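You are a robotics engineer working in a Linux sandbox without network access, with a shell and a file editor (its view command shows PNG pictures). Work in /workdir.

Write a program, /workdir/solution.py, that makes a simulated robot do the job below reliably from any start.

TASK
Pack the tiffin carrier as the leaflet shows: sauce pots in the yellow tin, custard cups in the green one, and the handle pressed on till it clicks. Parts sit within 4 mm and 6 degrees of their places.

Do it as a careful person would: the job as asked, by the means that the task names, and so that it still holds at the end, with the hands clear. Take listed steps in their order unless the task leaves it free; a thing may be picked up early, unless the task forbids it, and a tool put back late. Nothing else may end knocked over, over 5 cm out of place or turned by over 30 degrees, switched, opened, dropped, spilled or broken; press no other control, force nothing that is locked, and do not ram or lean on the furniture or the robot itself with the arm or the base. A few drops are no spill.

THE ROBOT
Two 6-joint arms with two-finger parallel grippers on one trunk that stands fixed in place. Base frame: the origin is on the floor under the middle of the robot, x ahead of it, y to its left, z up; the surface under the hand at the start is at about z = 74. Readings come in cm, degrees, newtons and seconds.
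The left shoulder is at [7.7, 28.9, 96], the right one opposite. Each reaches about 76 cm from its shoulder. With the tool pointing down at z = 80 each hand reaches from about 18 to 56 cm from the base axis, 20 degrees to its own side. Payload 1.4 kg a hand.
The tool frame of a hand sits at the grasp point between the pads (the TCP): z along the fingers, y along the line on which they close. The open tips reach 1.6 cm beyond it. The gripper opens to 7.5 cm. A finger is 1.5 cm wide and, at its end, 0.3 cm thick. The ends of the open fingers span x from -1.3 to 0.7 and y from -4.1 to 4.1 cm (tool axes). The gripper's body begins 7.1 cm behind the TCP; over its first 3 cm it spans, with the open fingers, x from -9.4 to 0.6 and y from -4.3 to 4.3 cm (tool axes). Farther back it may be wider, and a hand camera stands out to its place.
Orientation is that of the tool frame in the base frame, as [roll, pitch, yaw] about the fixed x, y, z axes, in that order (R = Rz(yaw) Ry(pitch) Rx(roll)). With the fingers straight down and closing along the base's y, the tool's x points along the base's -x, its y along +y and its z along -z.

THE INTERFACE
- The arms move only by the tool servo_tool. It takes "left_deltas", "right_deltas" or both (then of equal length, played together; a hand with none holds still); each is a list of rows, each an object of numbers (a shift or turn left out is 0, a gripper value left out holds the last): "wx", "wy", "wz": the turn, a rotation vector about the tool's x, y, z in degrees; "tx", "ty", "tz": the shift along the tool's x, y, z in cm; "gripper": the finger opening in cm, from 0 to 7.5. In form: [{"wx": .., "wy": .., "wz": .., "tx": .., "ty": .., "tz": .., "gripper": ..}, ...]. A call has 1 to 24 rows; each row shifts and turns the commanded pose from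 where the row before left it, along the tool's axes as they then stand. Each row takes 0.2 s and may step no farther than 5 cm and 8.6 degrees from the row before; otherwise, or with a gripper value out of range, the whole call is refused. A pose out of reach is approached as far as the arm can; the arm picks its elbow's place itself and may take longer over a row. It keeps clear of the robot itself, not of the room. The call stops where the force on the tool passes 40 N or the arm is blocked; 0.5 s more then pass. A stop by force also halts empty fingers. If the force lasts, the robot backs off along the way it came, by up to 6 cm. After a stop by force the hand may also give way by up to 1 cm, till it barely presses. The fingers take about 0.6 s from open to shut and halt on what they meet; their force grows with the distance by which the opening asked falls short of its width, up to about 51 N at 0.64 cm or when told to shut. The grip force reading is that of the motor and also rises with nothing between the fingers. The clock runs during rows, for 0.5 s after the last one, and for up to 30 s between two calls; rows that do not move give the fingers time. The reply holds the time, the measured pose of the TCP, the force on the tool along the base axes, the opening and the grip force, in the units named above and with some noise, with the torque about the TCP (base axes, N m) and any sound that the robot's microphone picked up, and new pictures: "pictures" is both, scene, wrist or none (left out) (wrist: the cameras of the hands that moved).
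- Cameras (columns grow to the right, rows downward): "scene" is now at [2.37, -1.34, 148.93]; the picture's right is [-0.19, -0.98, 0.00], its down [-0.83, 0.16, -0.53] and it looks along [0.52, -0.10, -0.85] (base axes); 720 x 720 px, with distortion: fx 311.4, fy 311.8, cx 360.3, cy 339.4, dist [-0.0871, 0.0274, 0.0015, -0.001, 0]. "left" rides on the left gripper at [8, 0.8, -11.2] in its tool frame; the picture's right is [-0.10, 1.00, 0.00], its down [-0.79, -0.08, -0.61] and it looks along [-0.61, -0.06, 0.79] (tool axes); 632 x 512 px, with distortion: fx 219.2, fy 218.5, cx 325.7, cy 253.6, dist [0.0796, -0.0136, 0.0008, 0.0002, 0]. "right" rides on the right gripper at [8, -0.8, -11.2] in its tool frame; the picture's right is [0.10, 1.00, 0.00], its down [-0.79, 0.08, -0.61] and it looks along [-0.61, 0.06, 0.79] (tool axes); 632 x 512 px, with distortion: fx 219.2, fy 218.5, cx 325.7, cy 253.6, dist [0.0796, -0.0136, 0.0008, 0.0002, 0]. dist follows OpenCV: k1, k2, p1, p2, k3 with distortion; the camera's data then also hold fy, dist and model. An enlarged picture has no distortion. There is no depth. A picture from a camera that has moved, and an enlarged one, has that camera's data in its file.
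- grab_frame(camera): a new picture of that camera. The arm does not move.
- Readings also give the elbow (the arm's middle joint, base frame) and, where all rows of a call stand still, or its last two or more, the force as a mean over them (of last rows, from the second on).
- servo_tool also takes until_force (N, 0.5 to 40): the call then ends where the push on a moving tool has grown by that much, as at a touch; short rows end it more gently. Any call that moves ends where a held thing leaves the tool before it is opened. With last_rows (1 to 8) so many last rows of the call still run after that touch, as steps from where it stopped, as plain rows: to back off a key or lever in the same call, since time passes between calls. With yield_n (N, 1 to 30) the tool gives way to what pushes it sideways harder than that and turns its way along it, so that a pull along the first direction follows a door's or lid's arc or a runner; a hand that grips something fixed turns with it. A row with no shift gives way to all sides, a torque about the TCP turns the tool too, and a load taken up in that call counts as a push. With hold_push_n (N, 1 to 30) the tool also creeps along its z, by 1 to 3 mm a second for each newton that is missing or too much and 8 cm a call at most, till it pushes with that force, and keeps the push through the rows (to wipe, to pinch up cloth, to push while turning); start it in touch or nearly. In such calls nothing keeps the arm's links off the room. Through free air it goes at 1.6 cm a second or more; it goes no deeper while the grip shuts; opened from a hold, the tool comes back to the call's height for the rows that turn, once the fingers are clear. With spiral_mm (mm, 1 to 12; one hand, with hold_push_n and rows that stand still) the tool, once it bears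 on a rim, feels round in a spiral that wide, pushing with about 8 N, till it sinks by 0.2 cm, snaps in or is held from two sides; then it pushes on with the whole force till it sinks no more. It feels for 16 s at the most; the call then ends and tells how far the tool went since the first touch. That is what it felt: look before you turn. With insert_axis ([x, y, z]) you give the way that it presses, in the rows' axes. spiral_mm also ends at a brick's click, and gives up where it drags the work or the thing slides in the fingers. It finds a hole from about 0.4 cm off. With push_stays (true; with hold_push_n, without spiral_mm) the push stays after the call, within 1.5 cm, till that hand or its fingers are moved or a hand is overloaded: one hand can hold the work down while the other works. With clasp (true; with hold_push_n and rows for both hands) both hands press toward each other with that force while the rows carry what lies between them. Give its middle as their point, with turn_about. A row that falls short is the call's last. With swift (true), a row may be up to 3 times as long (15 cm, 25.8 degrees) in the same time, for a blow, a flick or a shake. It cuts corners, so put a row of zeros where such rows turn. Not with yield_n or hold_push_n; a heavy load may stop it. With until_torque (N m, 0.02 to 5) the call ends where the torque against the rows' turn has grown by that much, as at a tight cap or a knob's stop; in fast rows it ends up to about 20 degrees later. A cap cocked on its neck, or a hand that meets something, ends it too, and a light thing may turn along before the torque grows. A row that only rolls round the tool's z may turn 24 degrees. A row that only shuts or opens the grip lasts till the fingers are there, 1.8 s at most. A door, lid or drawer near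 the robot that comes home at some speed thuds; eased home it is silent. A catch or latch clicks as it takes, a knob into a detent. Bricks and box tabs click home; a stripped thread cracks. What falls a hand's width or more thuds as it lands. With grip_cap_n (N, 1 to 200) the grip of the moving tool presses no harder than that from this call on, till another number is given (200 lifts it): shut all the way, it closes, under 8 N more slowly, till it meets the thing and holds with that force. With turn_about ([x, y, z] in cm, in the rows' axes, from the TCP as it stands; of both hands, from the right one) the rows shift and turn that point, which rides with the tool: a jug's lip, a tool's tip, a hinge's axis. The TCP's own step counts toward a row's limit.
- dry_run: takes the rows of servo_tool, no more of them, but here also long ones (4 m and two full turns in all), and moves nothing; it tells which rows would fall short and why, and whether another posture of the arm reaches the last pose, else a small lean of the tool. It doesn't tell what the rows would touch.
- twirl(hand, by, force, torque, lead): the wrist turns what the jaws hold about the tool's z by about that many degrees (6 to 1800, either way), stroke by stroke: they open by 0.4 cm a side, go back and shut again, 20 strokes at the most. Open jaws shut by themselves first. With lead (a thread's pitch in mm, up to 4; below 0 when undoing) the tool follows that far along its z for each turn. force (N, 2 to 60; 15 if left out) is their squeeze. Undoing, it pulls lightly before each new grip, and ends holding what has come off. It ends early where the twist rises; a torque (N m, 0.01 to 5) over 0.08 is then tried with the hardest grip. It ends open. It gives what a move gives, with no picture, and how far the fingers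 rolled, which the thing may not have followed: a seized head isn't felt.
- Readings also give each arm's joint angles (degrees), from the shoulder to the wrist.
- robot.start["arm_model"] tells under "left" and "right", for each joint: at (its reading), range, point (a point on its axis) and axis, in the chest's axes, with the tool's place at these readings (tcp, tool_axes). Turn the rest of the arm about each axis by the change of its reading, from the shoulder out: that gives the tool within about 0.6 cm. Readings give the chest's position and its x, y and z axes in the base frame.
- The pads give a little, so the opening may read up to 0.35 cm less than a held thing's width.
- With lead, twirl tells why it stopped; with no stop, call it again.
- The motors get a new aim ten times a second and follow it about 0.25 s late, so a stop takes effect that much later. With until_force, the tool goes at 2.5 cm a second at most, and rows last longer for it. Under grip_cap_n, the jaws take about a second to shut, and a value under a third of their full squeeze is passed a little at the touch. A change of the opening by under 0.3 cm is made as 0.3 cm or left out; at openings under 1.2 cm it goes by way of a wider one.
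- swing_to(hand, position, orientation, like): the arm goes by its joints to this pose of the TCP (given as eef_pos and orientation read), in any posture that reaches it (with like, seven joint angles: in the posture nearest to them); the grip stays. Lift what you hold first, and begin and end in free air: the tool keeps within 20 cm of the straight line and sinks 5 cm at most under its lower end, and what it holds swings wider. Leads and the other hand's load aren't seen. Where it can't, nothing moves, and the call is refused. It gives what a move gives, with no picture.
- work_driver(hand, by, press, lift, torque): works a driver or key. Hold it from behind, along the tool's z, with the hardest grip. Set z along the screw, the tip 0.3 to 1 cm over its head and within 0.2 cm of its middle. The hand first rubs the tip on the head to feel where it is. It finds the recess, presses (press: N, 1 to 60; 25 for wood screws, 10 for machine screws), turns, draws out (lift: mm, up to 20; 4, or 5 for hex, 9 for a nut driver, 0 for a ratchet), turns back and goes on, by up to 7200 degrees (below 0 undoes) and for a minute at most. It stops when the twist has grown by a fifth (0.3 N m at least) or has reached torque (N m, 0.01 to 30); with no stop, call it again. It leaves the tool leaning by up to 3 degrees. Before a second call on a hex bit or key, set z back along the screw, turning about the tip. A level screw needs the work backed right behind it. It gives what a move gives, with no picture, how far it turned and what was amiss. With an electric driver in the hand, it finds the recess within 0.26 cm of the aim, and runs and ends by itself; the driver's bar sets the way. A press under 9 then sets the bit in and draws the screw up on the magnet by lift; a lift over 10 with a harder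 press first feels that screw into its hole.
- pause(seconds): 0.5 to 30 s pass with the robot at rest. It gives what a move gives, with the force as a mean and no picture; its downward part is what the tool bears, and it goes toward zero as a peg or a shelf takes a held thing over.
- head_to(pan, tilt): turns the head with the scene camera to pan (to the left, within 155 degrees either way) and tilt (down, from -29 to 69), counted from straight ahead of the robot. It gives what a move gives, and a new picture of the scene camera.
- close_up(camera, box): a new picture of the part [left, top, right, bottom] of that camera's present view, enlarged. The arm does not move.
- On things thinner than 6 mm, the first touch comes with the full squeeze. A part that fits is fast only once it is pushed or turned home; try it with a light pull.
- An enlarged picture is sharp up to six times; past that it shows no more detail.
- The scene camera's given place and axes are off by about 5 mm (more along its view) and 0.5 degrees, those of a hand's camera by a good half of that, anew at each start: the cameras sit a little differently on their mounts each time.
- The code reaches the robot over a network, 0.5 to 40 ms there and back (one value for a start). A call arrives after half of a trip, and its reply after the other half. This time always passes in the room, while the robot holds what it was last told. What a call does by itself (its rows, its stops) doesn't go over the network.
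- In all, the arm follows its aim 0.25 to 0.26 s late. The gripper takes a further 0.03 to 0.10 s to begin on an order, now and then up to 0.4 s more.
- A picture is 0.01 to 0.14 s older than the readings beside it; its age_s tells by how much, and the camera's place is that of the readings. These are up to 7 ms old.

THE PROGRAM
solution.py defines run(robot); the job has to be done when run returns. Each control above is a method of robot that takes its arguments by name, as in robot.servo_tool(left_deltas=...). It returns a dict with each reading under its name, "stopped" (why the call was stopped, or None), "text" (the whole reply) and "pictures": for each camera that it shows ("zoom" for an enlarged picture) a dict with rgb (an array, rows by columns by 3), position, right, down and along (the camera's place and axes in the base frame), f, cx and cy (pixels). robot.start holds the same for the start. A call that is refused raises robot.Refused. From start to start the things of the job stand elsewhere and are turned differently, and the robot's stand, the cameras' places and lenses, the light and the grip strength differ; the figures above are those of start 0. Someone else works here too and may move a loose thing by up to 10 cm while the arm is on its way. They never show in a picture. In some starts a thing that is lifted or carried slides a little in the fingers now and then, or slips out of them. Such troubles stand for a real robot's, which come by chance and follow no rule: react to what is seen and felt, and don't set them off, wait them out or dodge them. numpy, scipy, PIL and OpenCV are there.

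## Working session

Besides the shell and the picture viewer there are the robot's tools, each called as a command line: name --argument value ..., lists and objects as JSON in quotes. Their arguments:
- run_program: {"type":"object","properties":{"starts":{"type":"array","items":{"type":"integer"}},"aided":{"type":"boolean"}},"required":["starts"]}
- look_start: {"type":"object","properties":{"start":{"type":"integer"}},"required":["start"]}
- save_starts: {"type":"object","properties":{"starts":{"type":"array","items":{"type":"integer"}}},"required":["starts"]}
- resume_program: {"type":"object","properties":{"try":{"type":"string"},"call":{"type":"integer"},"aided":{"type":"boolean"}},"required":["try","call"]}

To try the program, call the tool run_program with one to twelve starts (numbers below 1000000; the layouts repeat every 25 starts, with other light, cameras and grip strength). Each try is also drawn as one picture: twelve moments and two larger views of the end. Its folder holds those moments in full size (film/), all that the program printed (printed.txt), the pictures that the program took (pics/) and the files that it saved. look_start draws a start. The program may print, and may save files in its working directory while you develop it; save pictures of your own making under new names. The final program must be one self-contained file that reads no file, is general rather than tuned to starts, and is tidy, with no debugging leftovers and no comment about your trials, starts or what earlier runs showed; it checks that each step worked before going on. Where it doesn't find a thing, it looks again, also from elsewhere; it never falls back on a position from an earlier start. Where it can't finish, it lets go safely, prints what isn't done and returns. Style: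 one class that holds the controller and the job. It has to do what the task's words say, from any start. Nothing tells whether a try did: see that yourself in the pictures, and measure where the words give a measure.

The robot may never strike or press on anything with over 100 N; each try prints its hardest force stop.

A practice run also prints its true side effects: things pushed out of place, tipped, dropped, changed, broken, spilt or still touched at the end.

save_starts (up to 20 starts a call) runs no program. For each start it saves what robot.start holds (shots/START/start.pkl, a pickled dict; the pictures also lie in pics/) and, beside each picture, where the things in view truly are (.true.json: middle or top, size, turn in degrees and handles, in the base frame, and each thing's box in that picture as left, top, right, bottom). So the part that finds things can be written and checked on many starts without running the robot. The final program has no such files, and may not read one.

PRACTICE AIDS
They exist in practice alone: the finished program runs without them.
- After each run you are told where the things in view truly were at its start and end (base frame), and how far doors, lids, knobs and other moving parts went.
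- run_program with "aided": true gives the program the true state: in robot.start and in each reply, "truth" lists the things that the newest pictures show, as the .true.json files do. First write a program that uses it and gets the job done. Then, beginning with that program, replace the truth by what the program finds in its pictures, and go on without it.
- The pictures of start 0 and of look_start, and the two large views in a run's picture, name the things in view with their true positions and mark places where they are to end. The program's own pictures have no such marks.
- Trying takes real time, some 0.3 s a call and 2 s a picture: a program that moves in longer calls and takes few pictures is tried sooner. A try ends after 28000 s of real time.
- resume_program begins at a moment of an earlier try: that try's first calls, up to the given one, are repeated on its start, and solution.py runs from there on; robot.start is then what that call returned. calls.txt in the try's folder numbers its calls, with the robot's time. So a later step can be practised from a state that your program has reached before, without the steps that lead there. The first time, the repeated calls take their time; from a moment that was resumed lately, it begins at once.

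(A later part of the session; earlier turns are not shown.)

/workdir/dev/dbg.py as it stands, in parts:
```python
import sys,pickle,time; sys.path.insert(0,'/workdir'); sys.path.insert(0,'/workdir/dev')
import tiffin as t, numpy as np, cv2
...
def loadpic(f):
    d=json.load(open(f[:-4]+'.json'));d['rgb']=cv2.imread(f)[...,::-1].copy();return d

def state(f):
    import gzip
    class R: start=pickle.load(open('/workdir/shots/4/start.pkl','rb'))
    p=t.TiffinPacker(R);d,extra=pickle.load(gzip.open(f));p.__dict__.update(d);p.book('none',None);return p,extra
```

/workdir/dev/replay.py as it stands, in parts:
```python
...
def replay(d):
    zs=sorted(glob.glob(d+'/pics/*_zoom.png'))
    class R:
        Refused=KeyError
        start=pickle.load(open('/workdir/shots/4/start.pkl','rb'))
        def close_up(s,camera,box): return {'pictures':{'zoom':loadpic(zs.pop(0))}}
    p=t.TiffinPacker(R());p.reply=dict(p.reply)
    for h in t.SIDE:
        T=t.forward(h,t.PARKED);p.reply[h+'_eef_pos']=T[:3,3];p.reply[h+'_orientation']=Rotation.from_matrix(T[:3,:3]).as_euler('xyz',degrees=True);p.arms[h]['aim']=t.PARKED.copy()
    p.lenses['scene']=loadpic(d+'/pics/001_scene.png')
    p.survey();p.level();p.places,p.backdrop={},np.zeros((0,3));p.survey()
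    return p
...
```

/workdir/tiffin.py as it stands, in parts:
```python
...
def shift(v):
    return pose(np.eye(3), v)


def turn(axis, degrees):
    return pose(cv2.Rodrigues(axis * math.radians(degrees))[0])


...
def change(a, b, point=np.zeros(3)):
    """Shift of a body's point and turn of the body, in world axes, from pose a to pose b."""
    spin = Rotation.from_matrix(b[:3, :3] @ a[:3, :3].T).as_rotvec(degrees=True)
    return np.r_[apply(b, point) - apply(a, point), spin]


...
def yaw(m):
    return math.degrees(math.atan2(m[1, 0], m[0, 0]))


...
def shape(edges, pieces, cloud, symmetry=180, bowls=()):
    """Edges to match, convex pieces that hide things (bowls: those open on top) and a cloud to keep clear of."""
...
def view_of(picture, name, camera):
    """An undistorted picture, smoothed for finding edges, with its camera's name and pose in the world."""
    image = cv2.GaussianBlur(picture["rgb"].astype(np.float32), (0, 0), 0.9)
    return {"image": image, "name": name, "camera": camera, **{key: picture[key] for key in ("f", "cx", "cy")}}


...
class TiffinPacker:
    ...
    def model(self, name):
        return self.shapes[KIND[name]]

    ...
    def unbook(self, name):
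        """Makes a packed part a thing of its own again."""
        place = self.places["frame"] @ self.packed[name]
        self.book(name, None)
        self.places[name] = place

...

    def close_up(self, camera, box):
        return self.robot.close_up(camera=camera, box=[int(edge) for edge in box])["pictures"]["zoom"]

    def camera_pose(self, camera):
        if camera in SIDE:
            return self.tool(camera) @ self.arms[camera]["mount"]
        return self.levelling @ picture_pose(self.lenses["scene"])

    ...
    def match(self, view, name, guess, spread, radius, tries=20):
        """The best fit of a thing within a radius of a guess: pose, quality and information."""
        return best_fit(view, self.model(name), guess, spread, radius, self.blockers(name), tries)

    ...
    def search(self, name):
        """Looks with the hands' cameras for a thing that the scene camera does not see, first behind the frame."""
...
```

```bash
cd /workdir; ./sm 051 | cut -c1-140; grep " PLAN\|SURVEY" runs/051_start218/log.txt | cut -c1-150 | head -24
```

```text
== runs/051_start100 16 plans 650   782s  The tiffin carrier is packed.
 71    77s TROUBLE the left arm was stopped: stopped in row 5 (left hand): the held thing left the tool; the commanded pose is now the measu
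141   159s TROUBLE the left arm was stopped: stopped in row 6 (left hand): the held thing left the tool; the commanded pose is now the measu
252   311s TROUBLE the first pot is not where it was
   TEXT heard: snap
== runs/051_start111 12 plans 531   622s  The tiffin carrier is packed.
 60    68s TROUBLE the blue tin is not where it was
   TEXT heard: snap
== runs/051_start209 13 plans 565   679s  The tiffin carrier is packed.
116   135s TROUBLE the right arm was stopped: stopped in row 8 (right hand): the held thing left the tool; the commanded pose is now the mea
   TEXT heard: snap
== runs/051_start215 13 plans 663   765s  The tiffin carrier is packed.
168   179s TROUBLE the first pot is not where it was
228   250s NOT PACKED first pot [ 2.29 -0.11  5.99] lean 0.4 true [([-2.34, 0.09, 7.4], 0)]
   TEXT heard: snap
== runs/051_start218 8 plans 435   420s  Not done: handle
395   420s TROUBLE no grasp brings the handle to its place
399   420s TROUBLE no grasp brings the handle to its place
403   420s TROUBLE no grasp brings the handle to its place
407   420s TROUBLE no grasp brings the handle to its place
411   420s TROUBLE no grasp brings the handle to its place
415   420s TROUBLE no grasp brings the handle to its place
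419   420s TROUBLE no grasp brings the handle to its place
423   420s TROUBLE no grasp brings the handle to its place
427   420s TROUBLE no grasp brings the handle to its place
431   420s TROUBLE no grasp brings the handle to its place
435   420s TROUBLE no grasp brings the handle to its place
== runs/051_start5013 19 plans 878  1074s  The tiffin carrier is packed.
277   310s NOT PACKED second pot [3.01 0.11 5.99] lean 2.7 true [([2.55, -0.14, 7.4], 0), ([-3.04, -0.07, 7.4], 0)]
458   523s NOT PACKED first cup [ 2.77  0.18 10.47] lean 0.4 true [([-2.9, -0.49, 11.8], 0)]
500   577s NOT PACKED first cup [ 2.61  0.23 10.47] lean 0.4 true [([-2.69, -0.57, 11.8], 0)]
547   636s NOT PACKED first cup [ 2.57  0.14 10.47] lean 0.3 true [([-2.62, -0.49, 11.8], 0)]
587   687s NOT PACKED first cup [ 2.69  0.52 10.47] lean 0.3 true [([-2.76, -0.49, 11.8], 0)]
631   740s NOT PACKED first cup [ 2.77 -0.41 10.47] lean 0.4 true [([-2.83, 0.14, 11.8], 0)]
674   797s NOT PACKED first cup [ 2.84  0.42 10.47] lean 0.4 true [([-2.9, -0.35, 11.8], 0)]
   TEXT heard: snap
== runs/051_start57 13 plans 603   724s  The tiffin carrier is packed.
   TEXT heard: snap
== runs/051_start76 15 plans 661   813s  The tiffin carrier is packed.
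119   142s TROUBLE the yellow tin is not where it was
268   337s NOT PACKED first pot [-2.42 -0.    5.99] lean 0.4 true [([-2.47, -0.08, 7.4], 0)]
   TEXT heard: snap
 10     8s SURVEY missing [] table 74.00 frame [ 0.  -0.4  0. ] -0; handle [-0.  -0.4 -0. ] 0
 21     8s SURVEY missing [] table 73.77 frame [ 0.1 -0.3 -0.2] 0; handle [-1.8  1.7  1. ] 4
 24     8s SURVEY missing [] table 73.77 frame [ 0.1 -0.3 -0.2] 0; handle [-1.9  1.9  1.2] 7
 25     8s PLAN blue tin left grasp [ 0.1 -5.4  5.3] lean 40 direct [38.9 -1.4 74.6] yaw 147 cost 1.1 0.6s
 75    74s SURVEY missing [] table 73.77 frame [ 0.2 -0.2 -0.2] 0; handle [-1.9  2.   1.3] 7
 76    74s PLAN yellow tin left grasp [2.4 4.8 4.2] lean 40 direct [38.9 -1.4 79. ] yaw 147 cost 2.3 0.6s
118   120s SURVEY missing [] table 73.77 frame [ 0.2 -0.1 -0.2] 0; handle [-1.7  1.6  1.2] 7
119   120s PLAN first pot left grasp [-0.3  0.   3.1] lean 8 direct [41.2 -2.8 79.8] yaw 147 cost 0.1 2.1s
172   172s SURVEY missing [] table 73.77 frame [ 0.1 -0.2 -0.2] 0; handle [-1.9  2.   1.3] 7
173   172s PLAN second pot left grasp [-0.5  0.   3.2] lean 25 direct [41.2 -2.8 79.8] yaw 147 cost 0.6 1.4s
213   218s SURVEY missing [] table 73.77 frame [ 0.1 -0.2 -0.2] 0; handle [-1.9  2.   1.3] 7
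214   218s PLAN green tin right grasp [-0.  -0.4  3.2] lean 16 direct [38.9 -1.4 83.5] yaw 147 cost 0.1 1.1s
265   274s SURVEY missing [] table 73.77 frame [ 0.1 -0.2 -0.2] 1; handle [-1.9  2.   1.3] 8
266   274s PLAN first cup right grasp [-0.   0.   2.9] lean 8 direct [41.2 -2.8 84.2] yaw 148 cost 0.1 1.9s
306   322s SURVEY missing [] table 73.77 frame [ 0.1 -0.2 -0.2] 1; handle [-2.2  2.2  1.6] 15
307   322s PLAN second cup right grasp [-0.   0.   2.9] lean 8 direct [36.8  0.  84.2] yaw 148 cost 0.1 1.1s
355   374s SURVEY missing [] table 73.77 frame [ 0.1 -0.2 -0.2] 1; handle [-2.2  2.3  1.7] 16
356   374s PLAN lid right grasp [-0.5  0.   3.3] lean 25 direct [39.  -1.3 87.9] yaw 147 cost 0.3 0.8s
394   420s SURVEY missing [] table 73.77 frame [ 0.2 -0.2 -0.2] 1; handle [-2.3  2.2  1.7] 16
398   420s SURVEY missing [] table 73.77 frame [ 0.2 -0.2 -0.2] 1; handle [-2.6  2.1  1.9] 22
402   420s SURVEY missing [] table 73.77 frame [ 0.2 -0.2 -0.2] 1; handle [-1.6  3.1  1.9] 21
406   420s SURVEY missing [] table 73.77 frame [ 0.2 -0.2 -0.2] 1; handle [-1.6  3.   2. ] 22
410   420s SURVEY missing [] table 73.77 frame [ 0.2 -0.2 -0.2] 1; handle [-1.5  3.2  2. ] 22
414   420s SURVEY missing [] table 73.77 frame [ 0.2 -0.2 -0.2] 1; handle [-1.6  3.1  2. ] 24
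```

```bash
cd /workdir; ./ctx 051_start218 1 25 | grep -i "handle" | cut -c1-170; echo; ./ctx 051_start218 392 400 | grep -i "handle" | cut -c1-170
```

```text
 10 8s fit#5 scene handle q0.84 d [-0.04 -0.04 -0.04 1.88 -0.08 1.46] [-0. -0.4 -0.1] 0
 10 8s fit#6 scene handle q0.56 d [0.22 -0.25 -0. 3.02 1.25 1.62] [0.3 -0.6 -0. ] 0
 10 8s fit#7 scene handle q0.53 d [-0.12 0.08 -0.03 -1.25 -2.09 0.14] [-0.1 -0.3 -0.1] -1
 10 8s SURVEY missing [] table 74.00 frame [0. -0.4 0. ] -0; handle [-0. -0.4 -0. ] 0
 21 8s fit#16 scene handle q0.59 d [-0.1 0.02 -0.07 0.79 0.98 0.22] [-0.6 0.2 -0.4] -1
 21 8s fit#17 scene handle q0.55 d [0.03 -0.09 -0.01 0.78 0.06 -0.12] [-0.5 0.1 -0.3] -2
 21 8s fit#18 scene handle q0.68 d [-0.32 0.64 -0.1 3.19 -4.55 5.03] [-0.8 0.8 -0.4] 4
 21 8s SURVEY missing [] table 73.77 frame [0.1 -0.3 -0.2] 0; handle [-1.8 1.7 1. ] 4
 24 8s fit#19 scene handle q0.62 d [0.08 0.11 -0.04 2.51 -1.62 2.81] [-1.7 1.8 1. ] 7
 24 8s fit#20 scene handle q0.58 d [0.29 -0.35 -0.05 1.08 -1.34 1.38] [-1.5 1.3 1. ] 5
 24 8s fit#21 scene handle q0.49 d [-0.31 0.14 -0.05 0.16 -2.41 1.07] [-2.1 1.8 1. ] 5
 24 8s SURVEY missing [] table 73.77 frame [0.1 -0.3 -0.2] 0; handle [-1.9 1.9 1.2] 7

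394 420s fit#239 scene handle q0.62 d [-0.04 -0.04 0. 0.49 -0.51 0.66] [-2.2 2.2 1.7] 16
394 420s fit#240 scene handle q0.55 d [0.42 -0.23 0.05 0.05 3.99 -0.27] [-1.8 2. 1.7] 14
394 420s fit#241 scene handle q0.43 d [0.2 0.73 0.01 -0.51 -4.75 -0. ] [-2. 3. 1.7] 17
394 420s SURVEY missing [] table 73.77 frame [0.2 -0.2 -0.2] 1; handle [-2.3 2.2 1.7] 16
395 420s TROUBLE no grasp brings the handle to its place
398 420s fit#246 scene handle q0.64 d [-0.13 -0.26 -0.05 4.27 -3.35 5.12] [-2.4 2. 1.6] 22
398 420s fit#247 scene handle q0.62 d [0.37 -0.36 0.04 1.14 2.18 1.32] [-1.9 1.9 1.7] 17
398 420s fit#248 scene handle q0.45 d [0.23 0.86 0.01 0.65 -2.71 0.95] [-2. 3.1 1.7] 18
398 420s SURVEY missing [] table 73.77 frame [0.2 -0.2 -0.2] 1; handle [-2.6 2.1 1.9] 22
399 420s TROUBLE no grasp brings the handle to its place
```

```bash
cd /workdir; grep "PACKED\|SURVEY\|FRAME MOVED" runs/051_start5013/log.txt | sed 's/missing \[\] table//; s/; handle.*//' | cut -c1-130 | sed -n 12,48p
```

```text
233   250s PACKED first pot [-2.74  0.13  5.99] lean 0.7 true [([2.69, -0.14, 7.4], 0)]
276   310s SURVEY  73.74 handle [ 0.4 -0.4 -0.1] -0; frame [ 0.7 -0.4 -0.2] -1
277   310s PACKED first pot [-2.61  0.1   5.99] lean 0.6 true [([2.55, -0.14, 7.4], 0), ([-3.04, -0.07, 7.4], 0)]
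277   310s NOT PACKED second pot [3.01 0.11 5.99] lean 2.7 true [([2.55, -0.14, 7.4], 0), ([-3.04, -0.07, 7.4], 0)]
327   367s SURVEY  73.74 handle [ 0.4 -0.4 -0.1] -0; frame [ 0.7 -0.4 -0.2] -1
328   367s PACKED first pot [-2.81 -0.    5.99] lean 0.6 true [([2.55, -0.14, 7.4], 0), ([-2.83, -0.14, 7.4], 0)]
328   367s PACKED second pot [2.74 0.09 5.99] lean 2.9 true [([2.55, -0.14, 7.4], 0), ([-2.83, -0.14, 7.4], 0)]
383   423s SURVEY  73.74 handle [ 0.4 -0.4 -0.1] -0; frame [ 0.8 -0.4 -0.2] -0
384   423s PACKED green tin [ 0.13 -0.15  9.75] lean 0.1 true [([-0.21, -0.07, 12.3], 0)]
407   464s SURVEY  73.74 handle [ 0.4 -0.4 -0.1] -0; frame [ 0.7 -0.4 -0.2] -1
408   464s PACKED green tin [ 0.13 -0.15  9.75] lean 0.1 true [([-0.21, -0.07, 12.3], 0)]
439   502s   FRAME MOVED [ 0.07  0.04  0.   -0.14  0.09  0.63]
457   523s SURVEY  73.74 handle [ 0.4 -0.4 -0.1] -0; frame [ 0.8 -0.3 -0.2] -0
458   523s NOT PACKED first cup [ 2.77  0.18 10.47] lean 0.4 true [([-2.9, -0.49, 11.8], 0)]
472   550s   FRAME MOVED [ 0.07  0.05  0.   -0.14  0.08  0.42]
499   577s SURVEY  73.74 handle [ 0.4 -0.4 -0.1] -0; frame [ 0.8 -0.3 -0.2] -1
500   577s NOT PACKED first cup [ 2.61  0.23 10.47] lean 0.4 true [([-2.69, -0.57, 11.8], 0)]
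528   615s   FRAME MOVED [ 0.08  0.06  0.   -0.12  0.08  0.55]
546   636s SURVEY  73.74 handle [ 0.4 -0.4 -0.1] -0; frame [ 0.8 -0.3 -0.2] -1
547   636s NOT PACKED first cup [ 2.57  0.14 10.47] lean 0.3 true [([-2.62, -0.49, 11.8], 0)]
577   673s   FRAME MOVED [ 0.08  0.06  0.   -0.12  0.09  0.58]
586   687s SURVEY  73.74 handle [ 0.4 -0.4 -0.1] -0; frame [ 0.8 -0.3 -0.2] -1
587   687s NOT PACKED first cup [ 2.69  0.52 10.47] lean 0.3 true [([-2.76, -0.49, 11.8], 0)]
614   722s   FRAME MOVED [ 0.11  0.08  0.   -0.04  0.01  0.22]
630   740s SURVEY  73.74 handle [ 0.4 -0.4 -0.1] -0; frame [ 0.7 -0.4 -0.2] -1
631   740s NOT PACKED first cup [ 2.77 -0.41 10.47] lean 0.4 true [([-2.83, 0.14, 11.8], 0)]
658   778s   FRAME MOVED [ 0.07  0.05  0.   -0.13  0.09  0.57]
673   797s SURVEY  73.74 handle [ 0.4 -0.4 -0.1] -0; frame [ 0.8 -0.3 -0.2] -0
674   797s NOT PACKED first cup [ 2.84  0.42 10.47] lean 0.4 true [([-2.9, -0.35, 11.8], 0)]
700   838s   FRAME MOVED [ 0.1   0.06  0.   -0.04  0.06  0.62]
718   860s SURVEY  73.74 handle [ 0.4 -0.4 -0.1] -0; frame [ 0.8 -0.4 -0.2] -0
719   860s PACKED first cup [ 2.67 -0.17 10.47] lean 0.3 true [([-2.69, -0.14, 11.8], 0)]
754   903s   FRAME MOVED [ 0.07  0.04  0.   -0.14  0.08  0.58]
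763   915s SURVEY  73.74 handle [ 0.4 -0.4 -0.1] -0; frame [ 0.8 -0.4 -0.2] -1
764   915s PACKED first cup [ 2.66  0.26 10.47] lean 0.3 true [([2.62, -0.21, 11.8], 0), ([-2.69, -0.14, 11.8], 0)]
764   915s PACKED second cup [-2.7   0.28 10.47] lean 0.5 true [([2.62, -0.21, 11.8], 0), ([-2.69, -0.14, 11.8], 0)]
806   969s SURVEY  73.74 handle [ 0.4 -0.4 -0.1] -0; frame [ 0.7 -0.4 -0.2] -1
```

```bash
cd /workdir; grep "PACKED\|SURVEY" runs/051_start5013/log.txt | sed 's/missing \[\] table//' | cut -c1-130 | sed -n '3,11p;45,60p'; ./ctx 051_start5013 408 458 | grep -v "err r" | cut -c1-150 | tail -42
```

```text
 24     9s SURVEY  73.74 frame [ 0.6 -0.3 -0.2] 0; handle [ 0.4 -0.4 -0.2] -0
 53    54s SURVEY  73.74 handle [ 0.4 -0.4 -0.2] -0; frame [ 0.6 -0.4 -0.3] -0
108   109s SURVEY  73.74 handle [ 0.4 -0.4 -0.2] -0; frame [ 0.6 -0.4 -0.2] -1
109   109s PACKED blue tin [0.09 0.08 0.79] lean 0.1 true [([-0.21, -0.07, 3.3], 0)]
166   170s SURVEY  73.74 handle [ 0.4 -0.4 -0.1] -0; frame [ 0.8 -0.3 -0.2] 0
167   170s PACKED yellow tin [0.14 0.06 5.27] lean 0.1 true [([-0.21, -0.07, 7.8], 0)]
208   216s SURVEY  73.74 handle [ 0.4 -0.4 -0.1] -0; frame [ 0.6 -0.3 -0.2] -1
209   216s PACKED first pot [-2.73  0.13  5.99] lean 0.6 true [([2.69, -0.14, 7.4], 0)]
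232   250s SURVEY  73.74 handle [ 0.4 -0.4 -0.1] -0; frame [ 0.7 -0.3 -0.2] -1
878  1074s PACKED handle [-0.02 -0.01 16.4 ] lean 0.7 true [([0.0, 0.0, 19.2], 0)]
417 478s settle 2 from [0.03 -0.1 -0.5 -0.05 0.02 -0.16] to [-0.04 0.01 -0.21 -0.25 -0.04 0.06]
419 482s straight rest [-0.4 -0.1 -0.04 -0.19 0.67 -0. ] open 4.09 grip 11.9
420 482s fit#234 hand first cup q0.85 d [0.02 -0.01 0.11 0.15 0.11 0. ] 
422 491s travel right [38.6 -2.2 92.7] rest [0.2 -0.2 0.2 0.4 -0.6 -0. ] q [51. 36. 70. 74. 97. -84.]
423 491s fit#235 scene frame q0.61 d [0.06 0.04 0. -0.03 -0.02 0.52] [0.8 -0.3 -0.2] -0
425 491s fit#236 hand frame q0.62 d [0.28 0.25 0.51 1.6 -0.81 -0.14] 
425 491s fit#237 scene first cup q0.29 d [-0.69 -0.23 -0.4 0.11 -0.37 0.01] [-0.1 -0.5 -0.8]
425 491s MISS [0.38 -0.08 0.73] [0.39 -0.07 0.75] z 16.0
426 493s settle 1 from [0.32 -0.16 0.74 1.73 -1.31 -0.21] to [-0.13 -0.02 -0.09 0.6 -0.34 -0. ]
427 493s fit#238 scene frame q0.62 d [0.05 0.04 -0. 0. -0.01 0.49] [0.8 -0.3 -0.2] -0
429 493s fit#239 hand frame q0.67 d [0.1 0.04 0.08 0.53 -0.45 0.02] 
429 493s fit#240 scene first cup q0.29 d [-0.64 -0.23 -0.39 0.17 -0.37 0. ] [-0.1 -0.5 -0.7]
429 493s MISS [-0.05 0.01 -0.01] [-0.05 0.01 0. ] z 16.0
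430 493s fit#241 scene frame q0.63 d [0.05 0.04 -0. 0. -0.02 0.48] [0.8 -0.3 -0.2] -0
432 493s fit#242 hand frame q0.69 d [0. -0.01 -0.02 0.25 -0.26 0.05] 
432 493s fit#243 scene first cup q0.29 d [-0.41 -0.19 -0.26 0.67 -0.42 -0. ] [0.2 -0.5 -0.6]
432 493s MISS [-0.04 0.01 -5.35] [-0.04 0.01 -5.33] z 10.6
438 502s settle 6 from [-0.08 -0.04 -5.34 0.96 -0.68 -0.01] to [0.04 0.15 0.21 0.03 -0.35 -0.4 ]
439 502s fit#244 scene frame q0.62 d [0.07 0.04 0. -0.01 -0.02 0.63] [0.8 -0.3 -0.2] -0
439 502s FRAME MOVED [0.07 0.04 0. -0.14 0.09 0.63]
440 502s fit#245 hand first cup q0.65 d [-0.02 0.02 -0.03 0.4 0.28 -0. ] 
441 502s fit#246 hand frame q0.60 d [-0.16 0.05 0.02 0.51 -0.16 -0.67] 
441 502s fit#247 scene first cup q0.36 d [-0.79 0.05 -0.43 0.05 -0.29 0. ] [-0.2 -0.2 -0.9]
441 502s MISS [0.02 0.24 0.28] [0.03 0.25 0.28] z 10.6
447 510s settle 6 from [0.01 0.23 0.28 0.19 -0.27 -0.16] to [0.03 0.06 0.04 -0.52 -0.42 -0.37]
448 510s fit#248 scene frame q0.62 d [-0. 0. 0. -0.01 -0.01 -0.03] [0.8 -0.3 -0.2] -0
450 510s fit#249 hand frame q0.58 d [-0.05 0.03 -0.16 0.09 -0.15 -0.38] 
450 510s fit#250 scene first cup q0.36 d [-0.65 -0.15 -0.39 0.31 -0.65 -0.01] [-0. -0.4 -0.9]
450 510s MISS [0.02 0.01 0.01] [0.05 0.04 -0.03] z 10.6
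452 514s straight rest [-0.09 0.02 -0.38 -0.07 0.21 -0.03] open 5.57 grip 0.0
454 523s travel right [22.1 -45.5 107.2] rest [0.1 -0.3 -0.4 1.1 0.8 -0.4] q [-44. -15. 94. 82. 90. 0.]
457 523s fit#251 scene handle q0.77 d [-0. 0. 0. -0.01 0. -0.01] [0.4 -0.4 -0.1] -0
457 523s fit#252 scene handle q0.52 d [0.21 -0.23 0.07 1.01 0.16 0.43] [0.6 -0.6 -0. ] 0
457 523s fit#253 scene handle q0.54 d [0.22 -0.23 -0.07 -1.9 -1.74 -0.09] [0.6 -0.6 -0.2] -0
457 523s SURVEY missing [] table 73.74 handle [0.4 -0.4 -0.1] -0; frame [0.8 -0.3 -0.2] -0
458 523s fit#254 scene frame q0.63 d [-0.06 -0.05 -0. 0.12 -0.1 -0.52] [0.7 -0.4 -0.2] -1
458 523s fit#255 scene frame q0.60 d [0.06 0.04 0. -0.02 0. 3.74] [0.9 -0.1 -0.2] 3
458 523s fit#256 scene first cup q0.28 d [0.48 1.18 0. 0.52 -1.92 0. ] [-3. 4.5 -0.2]
458 523s fit#257 scene first cup q0.82 d [0.26 0.16 0. -0.09 0.35 0.01] [0.5 -0.3 -0.2]
458 523s NOT PACKED first cup [2.77 0.18 10.47] lean 0.4 true [([-2.9, -0.49, 11.8], 0)]
458 523s fit#258 scene frame q0.63 d [-0.03 -0.03 -0. 0.13 -0.1 0.08] [0.7 -0.4 -0.2] -1
458 523s PLAN first cup right grasp [-0. 0. 2.9] lean 8 direct [35. 1.6 84.2] yaw -46 cost 8.0 2.7s
```

```bash
cd /workdir/runs/051_start5013; python3 - <<'E'
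import cv2,numpy as np
ims=[cv2.imread('f%03d.jpg'%k) for k in (245,249,250,255,257)]
a=cv2.imread('../051_start218/f018.jpg');b=cv2.imread('../051_start218/f005.jpg')
ims=[cv2.resize(i,(int(i.shape[1]*480/i.shape[0]),480)) for i in ims+[b,a]]
r1=np.hstack(ims[:3]);r2=np.hstack(ims[3:]);w=max(r1.shape[1],r2.shape[1])
cv2.imwrite('/tmp/m.png',np.vstack([np.pad(r,((0,0),(0,w-r.shape[1]),(0,0))) for r in (r1,r2)]))
E
```

```text
(no output)
```

View /tmp/m.png

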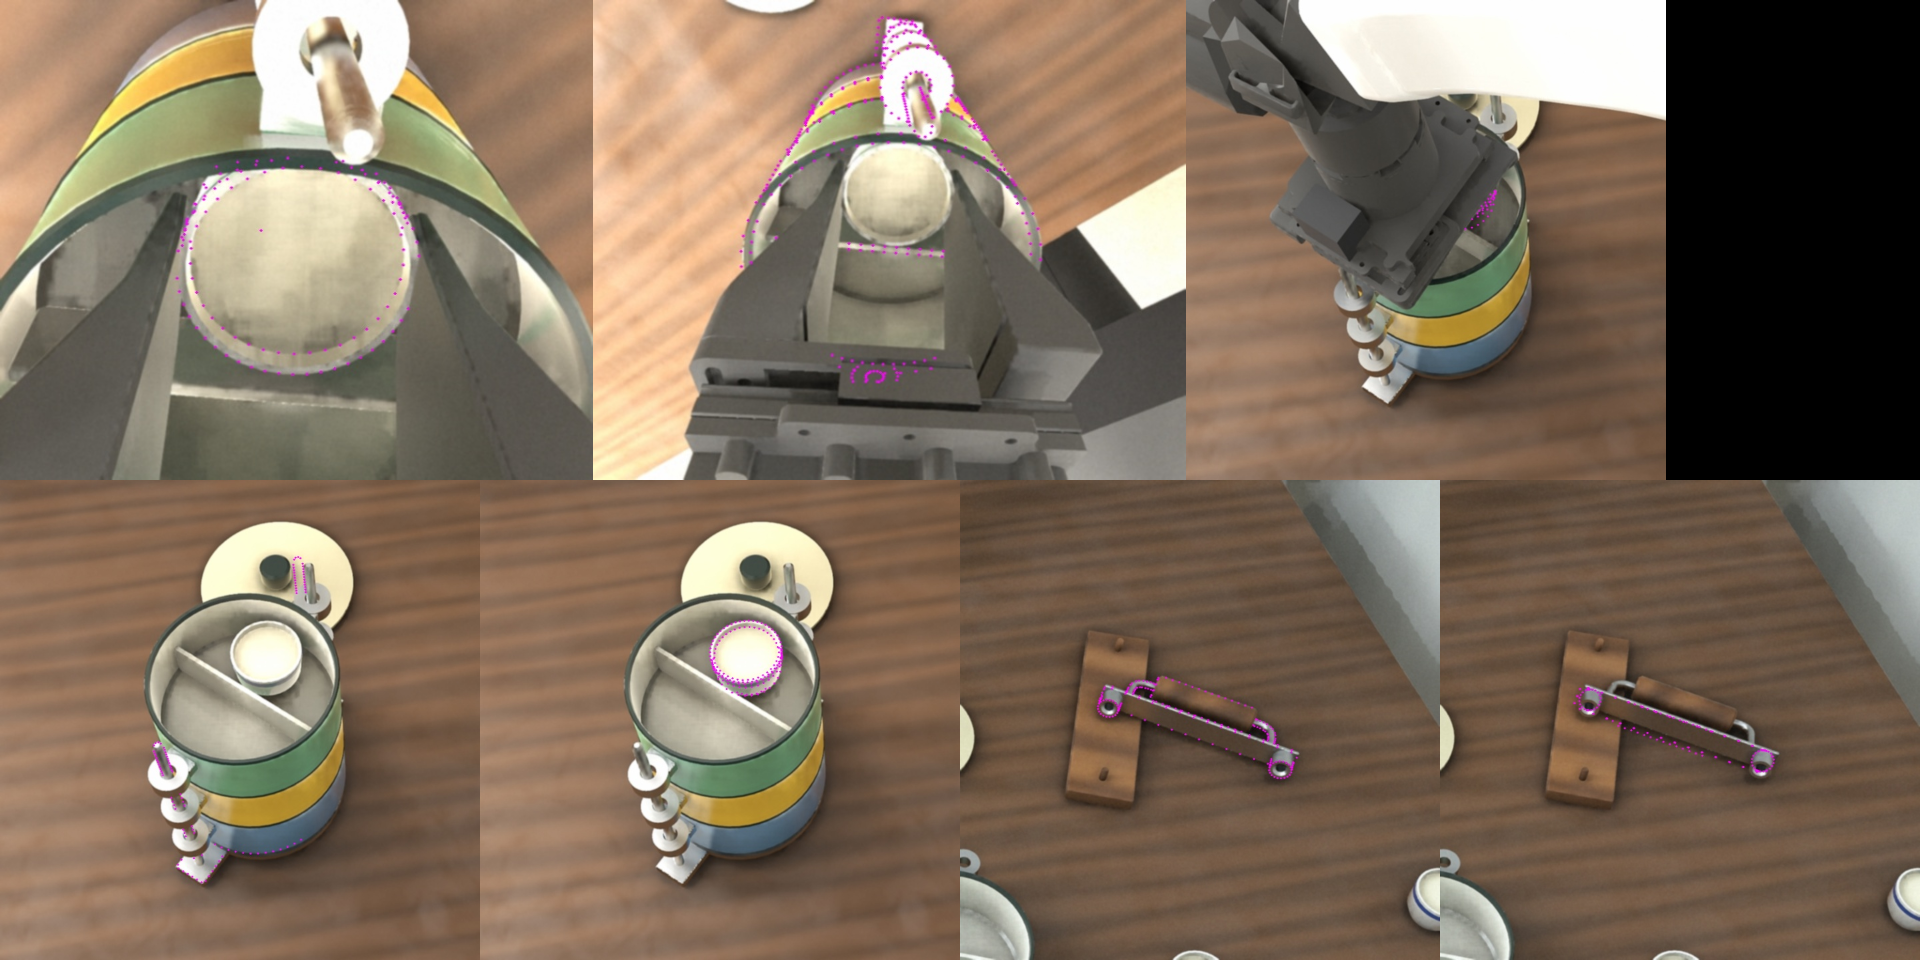

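```bash
cd /workdir; grep "fit#25[458] " runs/051_start5013/log.txt; sed -n '/^def fit(/,$p' src/3_matching.py; grep -n "^def slide" -A22 src/3_matching.py; sed -n '/^def handle_shape/,/^def board/p' src/2_shapes.py
```

```text
458   523s   fit#254 scene frame q0.63 d [-0.06 -0.05 -0.    0.12 -0.1  -0.52]  [ 0.7 -0.4 -0.2] -1
458   523s   fit#255 scene frame q0.60 d [ 0.06  0.04  0.   -0.02  0.    3.74]  [ 0.9 -0.1 -0.2] 3
458   523s   fit#258 scene frame q0.63 d [-0.03 -0.03 -0.    0.13 -0.1   0.08]  [ 0.7 -0.4 -0.2] -1
def fit(view, model, guess, spread, blockers=(), reaches=(10, 7, 5, 3, 3), start=None):
    """Fits the model's edges to the view, near a guess whose six errors have the given spread.

    Blur makes a thing look a little larger or smaller than it is, so its size is a seventh unknown.
    Returns the pose, the share of edge samples that were met and the information that the view holds on the pose.
    """
    place = guess if start is None else start
    prior = np.diag(1 / np.r_[spread, SIZE_ERROR] ** 2)
    for reach in reaches:
        points, uv, normals, contrasts = outline(view, model, place, blockers)
        if len(points) < 20:
            return guess, 0.0, np.zeros((6, 6))
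        offsets, weights = nearest_edges(view, uv, normals, contrasts, reach)
        seen = apply(inv(view["camera"]), points)
        slope = np.c_[normals, -(normals * seen[:, :2]).sum(1) / seen[:, 2]] * view["f"] / seen[:, 2:]
        slope = slope @ view["camera"][:3, :3].T
        levers = points - apply(place, model["centre"])
        jacobian = np.c_[slope, np.radians(np.cross(levers, slope)), (levers * slope).sum(1)]
        pull, step = prior @ np.r_[change(place, guess, model["centre"]), 0], np.zeros(7)
        for scale in (reach / 2, reach / 4, reach / 5):
            trust = weights / (1 + ((offsets - jacobian @ step) / scale) ** 2) ** 2 / (reach / 3) ** 2
            information = jacobian.T @ (trust[:, None] * jacobian)
            step = np.linalg.solve(information + prior, jacobian.T @ (trust * offsets) + pull)
        place = changed(place, step[:6], model["centre"])
    information -= np.outer(information[6], information[6]) / (information[6, 6] + prior[6, 6])
    met = (abs(offsets - jacobian @ step) < 1.2) & (weights > 0.2)
    return place, met.sum() / max(len(met), 45), information[:6, :6]


def best_fit(view, model, guess, spread, radius, blockers, tries):
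    """The best of several fits that start at various poses within a radius of the guess."""
    scale = view["f"] / norm(apply(guess, model["centre"]) - view["camera"][:3, 3])
    reaches = [reach for reach in (22, 15, 10) if reach <= 0.5 * radius * scale] + [7, 5, 3, 3]
    best, scatter = fit(view, model, guess, spread, blockers, reaches), np.random.default_rng(0)
    for attempt in range(tries):
        if best[1] > 0.75:
            break
        around, share, slack = (best[0], 0.2, 0.4) if attempt % 2 else (guess, 0.5 if attempt else 0, 1)
        start = changed(around, scatter.normal(0, np.multiply(spread, share)), model["centre"])
        if attempt % 4 < 2:
            start = slide(view, model, start, slack * radius, blockers)
        best = max(best, fit(view, model, guess, spread, blockers, reaches, start), key=lambda found: found[1])
    return best


def agreement(view, model, place, blockers=()):
    """How well the model's edges lie on edges of the view, from 0 to 1, without any fitting."""
    _, uv, normals, contrasts = outline(view, model, place, blockers)
    if len(uv) < 20:
        return 0.0
    offsets, weights = nearest_edges(view, uv, normals, contrasts, 4)
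    return np.mean(weights * np.exp(-(offsets / 3) ** 2))


def peaks(score, apart, count):
    """Rows and columns of the highest maxima of a score that lie apart from each other."""
    score = score.copy()
    for _ in range(count):
        row, column = np.unravel_index(score.argmax(), score.shape)
        yield row, column
        cv2.circle(score, (int(column), int(row)), int(apart), float(score.min()), -1)


def circle_score(image, radius):
    """For each pixel, how much of a circle of this radius around it lies on edges."""
    down, across = np.gradient(cv2.GaussianBlur(image, (0, 0), 1.0), axis=(0, 1))
    score = np.zeros(image.shape[:2], np.float32)
    for angle in np.linspace(0, np.pi, 18, endpoint=False):
        c, s = math.cos(angle), math.sin(angle)
        strength = np.sqrt(((c * down + s * across) ** 2).mean(-1))
        for sign in (-1, 1):
            score += np.roll(strength / (strength + 6), (round(sign * radius * c), round(sign * radius * s)), (0, 1))
    return score


119:def slide(view, model, place, radius, blockers=()):
120-    """Slides the model across the view, by up to radius, to where its outline meets the most edges."""
121-    _, uv, normals, contrasts = outline(view, model, place, blockers)
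122-    if not len(uv):
123-        return place
124-    ray = apply(inv(view["camera"]) @ place, model["centre"])
125-    reach = radius * view["f"] / max(ray[2], 1)
126-    step = max(2, round(reach / 22))
127-    steps = np.arange(-round(reach / step), round(reach / step) + 1) * step
128-    if step not in view:
129-        view[step] = np.gradient(cv2.GaussianBlur(view["image"], (0, 0), 0.6 * step), axis=(0, 1))
130-    down, right = view[step]
131-    score = np.zeros((len(steps), len(steps)))
132-    for (u, v), normal, contrast in zip(np.round(uv).astype(int), normals, contrasts):
133-        window = np.ix_(np.clip(v + steps, 0, down.shape[0] - 1), np.clip(u + steps, 0, down.shape[1] - 1))
134-        strength = edge_strength(normal[0] * right[window] + normal[1] * down[window], contrast)
135-        score += strength / (strength + 10 / step)
136-    row, column = np.unravel_index(score.argmax(), score.shape)
137-    moved = np.array([steps[column], steps[row], 0]) * ray[2] / view["f"]
138-    return shift(view["camera"][:3, :3] @ moved) @ place
139-
140-
141-def fit(view, model, guess, spread, blockers=(), reaches=(10, 7, 5, 3, 3), start=None):
def handle_shape():
    length, width, under, over = 7.65, 0.85, BAR_Z - 0.15, BAR_Z + 0.15
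    along = shift(Z * GRIP_Z) @ turn(Y, 90)
    edges = [flanks([-3.75, 0, GRIP_Z], [3.75, 0, GRIP_Z], GRIP_RADIUS, 14)]
    pieces = [lattice((-length, length), (-width, width), (under, over)),
              apply(along, drum(GRIP_RADIUS - 0.03, -4.05, 4.05))]
    cloud = [lattice(np.linspace(-length, length, 31), (-width, width), (under, over)),
             apply(along, hoops(GRIP_RADIUS, np.linspace(-4, 4, 13), count=12))]
    for s in (-1, 1):
        edges += [line([-length, s * width, z], [length, s * width, z], 14) for z in (under, over)]
        edges += [line([s * length, -width, z], [s * length, width, z], 3) for z in (under, over)]
        end = moved_edges(along, ring(0.8, s * 4.03, 10))
        wire = np.array([[5.67, 0, 1.8], [5.67, 0, 3.66], [5.52, 0, 4.2], [5.12, 0, 4.6], [4.58, 0, GRIP_Z],
                         [4.1, 0, GRIP_Z]]) * [s, 1, 1]
        edges += [flanks(a, b, 0.26, count) for a, b, count in zip(wire, wire[1:], (8, 2, 2, 2, 2))]
        edges += [end, ring(0.79, -0.02, 20, s * ROD_X), flanks([s * ROD_X, 0, 0.15], [s * ROD_X, 0, 1.3], 0.79, 5)]
        pieces.append(drum(0.76, 0, under, s * ROD_X))
        cloud += [hoops(0.8, (0, 0.7), s * ROD_X), wire, lattice([5.67 * s], [0], (2.4, 3))]
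    return shape(edges, pieces, cloud)


def board_shape():
```

```bash
cd /workdir/dev; cat > /tmp/a.py <<'E'
import sys;sys.path.insert(0,'/workdir/dev')
from dbg import *
import glob
d='/workdir/runs/051_start5013'
zs=sorted(glob.glob(d+'/pics/*_zoom.png'));cs=[int(l.split()[0]) for l in open(d+'/calls.txt') if 'close_up' in l]
p,_=state(d+'/s458_first_cup.pkz');view=t.view_of(loadpic(zs[cs.index(458)]),'scene',p.camera_pose('scene'))
print({n:w[:3,3] for n,w in p.packed.items()},p.places['frame'][:3,3],t.yaw(p.places['frame']))
F=p.places['frame']
for n in p.packed: p.unbook(n)
print(p.model('frame')['centre'])
G=t.shift([*F[:2,3],p.table])@t.turn(t.Z,t.yaw(F))
for sp,r,tr in (([1,1,.05,.1,.1,10],1.0,8),([.3,.3,.05,.1,.1,1],.45,0),([.3,.3,.05,.1,.1,1],.45,8),([.2,.2,.02,.05,.05,.5],.45,8)):
    o=p.match(view,'frame',G,sp,r,tr);print(sp,tr,t.change(G,o[0]),o[1],np.sqrt(np.diag(np.linalg.inv(o[2][np.ix_([0,1,5],[0,1,5])]))))
E
python3 /tmp/a.py; grep -n "^def shape" -A16 ../src/2_shapes.py;  grep -n "^def assembly" -A16 ../src/2_shapes.py
```

```text
{'blue tin': array([ 0.08, -0.38,  0.79]), 'yellow tin': array([ 0.11, -0.37,  5.27]), 'first pot': array([-2.62, -0.35,  5.99]), 'second pot': array([ 2.73, -0.37,  5.99]), 'green tin': array([ 0.12, -0.22,  9.75])} [36.85 -0.15 73.74] -45.86004817373621
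[0.   0.   8.85]
[1, 1, 0.05, 0.1, 0.1, 10] 8 [ 0.01  0.01  0.   -0.02  0.    3.67] 0.5918367346938775 [0.03 0.01 0.18]
[0.3, 0.3, 0.05, 0.1, 0.1, 1] 0 [-0.03 -0.02  0.   -0.   -0.   -0.45] 0.3877551020408163 [0.06 0.01 0.28]
[0.3, 0.3, 0.05, 0.1, 0.1, 1] 8 [-0.25 -0.24 -0.   -0.03  0.01  0.7 ] 0.5652173913043478 [0.02 0.01 0.11]
[0.2, 0.2, 0.02, 0.05, 0.05, 0.5] 8 [-0.26 -0.27 -0.   -0.01  0.01  0.39] 0.5508474576271186 [0.02 0.01 0.11]
42:def shape(edges, pieces, cloud, symmetry=180, bowls=()):
43-    """Edges to match, convex pieces that hide things (bowls: those open on top) and a cloud to keep clear of."""
44-    cloud = np.vstack(cloud)
45-    centre = (cloud.min(0) + cloud.max(0)) / 2
46-    return {"edges": np.vstack(edges), "pieces": pieces, "solids": [solid(piece) for piece in pieces], "bowls": bowls,
47-            "cloud": cloud, "centre": centre, "size": norm(cloud - centre, axis=1).max(),
48-            "turns": range(0, 360, symmetry)}
49-
50-
51-def resting(model, spot, heading, tilt, axis=Y):
52-    """The pose of a thing that touches a level surface with its middle over a spot, tipped about one of its axes."""
53-    place = turn(Z, heading) @ turn(axis, tilt) @ shift(-model["centre"])
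54-    return shift(spot - Z * apply(place, np.vstack(model["pieces"]))[:, 2].min()) @ place
55-
56-
57-def moved_edges(m, edges):
58-    return np.c_[apply(m, edges[:, :3]), edges[:, 3:6] @ m[:3, :3].T, edges[:, 6:]]
61:def assembly(parts):
62-    """One shape made of several, given as pairs of shape and pose."""
63-    pieces, bowls = [], []
64-    for model, place in parts:
65-        bowls += [len(pieces) + index for index in model["bowls"]]
66-        pieces += [apply(place, piece) for piece in model["pieces"]]
67-    return shape([moved_edges(place, model["edges"]) for model, place in parts], pieces,
68-                 [apply(place, model["cloud"]) for model, place in parts], bowls=bowls)
69-
70-
71-def tin_shape(divided, covered=False):
72-    edges = [flanks([0, 0, 0.8], [0, 0, 4.4], 5.5, 8)]
73-    if covered:
74-        edges += [ring(5.53, 4.79, 50, contrast=1, side=1), ring(5.49, 4.97, 50, contrast=-1, side=1)]
75-    else:
76-        edges += [ring(5.23, 4.72, 70, contrast=-1, side=-1), ring(5.3, 5.02, 70, contrast=-1, side=1),
77-                  ring(5.53, 4.85, 50, side=1), ring(5.5, 4.98, 50, side=-1), ring(5.5, 0.52, 40, side=1)]
```

```bash
cd /workdir; cat > /tmp/b.py <<'E'
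import re,glob,numpy as np
np.set_printoptions(precision=2,suppress=True,linewidth=200)
Q=[]
for d in sorted(sum([glob.glob('runs/%s_start*'%a) for a in ('035','038','041','042','043','045','051')],[])):
    L=open(d+'/log.txt').read().splitlines();qs=[];out=[]
    for l in L:
        m=re.search(r'scene handle q([\d.]+)',l)
        if m: qs.append(float(m[1]))
        if 'PLAN handle' in l: break
        if 'SURVEY' in l:
            m=re.search(r'handle \[(.*?)\] (-?\d+)',l);f=re.search(r'frame \[(.*?)\] (-?\d+)',l)
            if m and f and qs:
                e=np.array(m[1].split(),float)-np.array(f[1].split(),float);out.append((np.linalg.norm(e),max(qs[-3:]),abs(int(m[2]))))
            qs=[]
    o=np.array(out)
    if len(o): Q.append(o); 
    if len(o) and (o[:,0].max()>0.9 or np.median(o[:,1])<0.72): print(d[5:],'err med %.1f max %.1f last %.1f'%(np.median(o[:,0]),o[:,0].max(),o[-1,0]),'q med %.2f min %.2f'%(np.median(o[:,1]),o[:,1].min()),'yaw',o[:,2].max())
Q=np.vstack(Q);print(len(Q),np.percentile(Q[Q[:,0]<0.9,1],[1,5,25,50]),np.percentile(Q[Q[:,0]>=0.9,1],[5,50,95,100]))
E
python3 /tmp/b.py; grep -n "def plan(" -A48 src/6_planning.py
```

```text
038_start53 err med 0.4 max 0.9 last 0.4 q med 0.76 min 0.74 yaw 1.0
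038_start57 err med 0.9 max 0.9 last 0.8 q med 0.74 min 0.73 yaw 0.0
038_start58 err med 0.7 max 0.9 last 0.9 q med 0.73 min 0.70 yaw 0.0
038_start59 err med 0.5 max 0.7 last 0.4 q med 0.71 min 0.71 yaw 1.0
038_start61 err med 0.6 max 1.4 last 0.7 q med 0.79 min 0.75 yaw 0.0
041_start55 err med 0.6 max 1.1 last 0.8 q med 0.77 min 0.75 yaw 0.0
041_start86 err med 0.7 max 0.9 last 0.8 q med 0.76 min 0.73 yaw 0.0
042_start103 err med 0.5 max 1.1 last 0.7 q med 0.73 min 0.72 yaw 0.0
042_start104 err med 0.8 max 1.0 last 0.9 q med 0.75 min 0.65 yaw 0.0
042_start75 err med 0.6 max 0.7 last 0.7 q med 0.66 min 0.64 yaw 0.0
042_start76 err med 0.3 max 0.5 last 0.4 q med 0.71 min 0.67 yaw 1.0
042_start80 err med 0.5 max 1.2 last 0.5 q med 0.71 min 0.69 yaw 0.0
043_start102 err med 1.2 max 1.3 last 1.1 q med 0.81 min 0.78 yaw 0.0
043_start105 err med 1.0 max 1.1 last 1.1 q med 0.77 min 0.75 yaw 1.0
045_start42 err med 0.7 max 1.0 last 0.6 q med 0.74 min 0.73 yaw 1.0
045_start43 err med 0.5 max 1.2 last 0.7 q med 0.83 min 0.77 yaw 0.0
051_start218 err med 4.0 max 4.6 last 4.6 q med 0.62 min 0.57 yaw 28.0
688 [0.65 0.71 0.74 0.75] [0.59 0.75 0.82 0.83]
109:    def plan(self, name, goals):
110-        """The cheapest way to bring a part to one of the goals: hand, grasp, how it is taken, and where it is left.
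111-
112-        Where no one grasp serves both ends well, the part is first left on a free spot of the table.
113-        """
114-        tilt = tipped(self.places[name])
115-        righting = KIND[name] in HOLDER and (tilt or tipped(goals[0]))
116-        grasp_list = dict(enumerate((righting_grasps if righting else grasps)(KIND[name])))
117-        taking = {hand: self.options(hand, name, [self.places[name]], grasp_list) for hand in SIDE}
118-        leaving = {hand: self.options(hand, name, goals, grasp_list) for hand in SIDE}
119-
120-        def cheapest(first, second):
121-            return min(((first[hand][index]["cost"] + second[hand][index]["cost"]
122-                         + self.attempts.count((name, hand, index)), hand, index) for hand in SIDE
123-                        for index in first[hand] if index in second[hand]), default=(math.inf, None, None))
124-
125-        least, hand, index = cheapest(taking, leaving)
126-        best = hand, index, goals
127-        ends = sum(min((way["cost"] for hand in SIDE for way in found[hand].values()), default=math.inf)
128-                   for found in (taking, leaving))
129-        if least > ends + REGRASP_COST + 1:
130-            spots = self.free_spots(name, lambda spot: sum(max(norm((spot - shoulder(hand))[:2]) - 42, 0) ** 2 / 80
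131-                                                           for hand in SIDE if taking[hand] or hand == "right"))
132-            stops = [(cost, place) for cost, spot in spots[:40:4] for place in self.stances(name, spot, tilt)]
133-            for spot_cost, place in stops:
134-                if ends + spot_cost + REGRASP_COST + 0.5 > least:
135-                    break
136-                there = {hand: self.options(hand, name, [place], {index: grasp_list[index] for index in grasp_list
137-                                                                  if index in taking[hand] or index in leaving[hand]})
138-                         for hand in SIDE}
139-                cost, hand, index = cheapest(taking, there)
140-                cost += cheapest(there, leaving)[0] + spot_cost + REGRASP_COST
141-                if cost < least:
142-                    least, best = cost, (hand, index, [place])
143-        if least == math.inf:
144-            self.daring = min(self.daring + 0.2, 0.4)
145-            raise RuntimeError(f"no grasp brings the {name} to its place")
146-        hand, index, goals = best
147-        self.attempts.append((name, hand, index))
148-        return hand, grasp_list[index], taking[hand][index], goals
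149-
150-    def righting_goals(self, name):
151-        """Poses on free spots in which a tipped pot or cup is one step nearer to upright."""
152-        here = self.places[name]
153-        spots = self.free_spots(name, lambda spot: norm(spot - here[:3, 3]) / 12 + min(
154-            abs(norm((spot - shoulder(hand))[:2]) - 38) for hand in SIDE) / 4)
155-        tilt = max(lean(here) - RIGHTING_STEP, 0)
156-        return [place for _, spot in spots[:20:4] for place in self.stances(name, spot, tilt)]
157-
```

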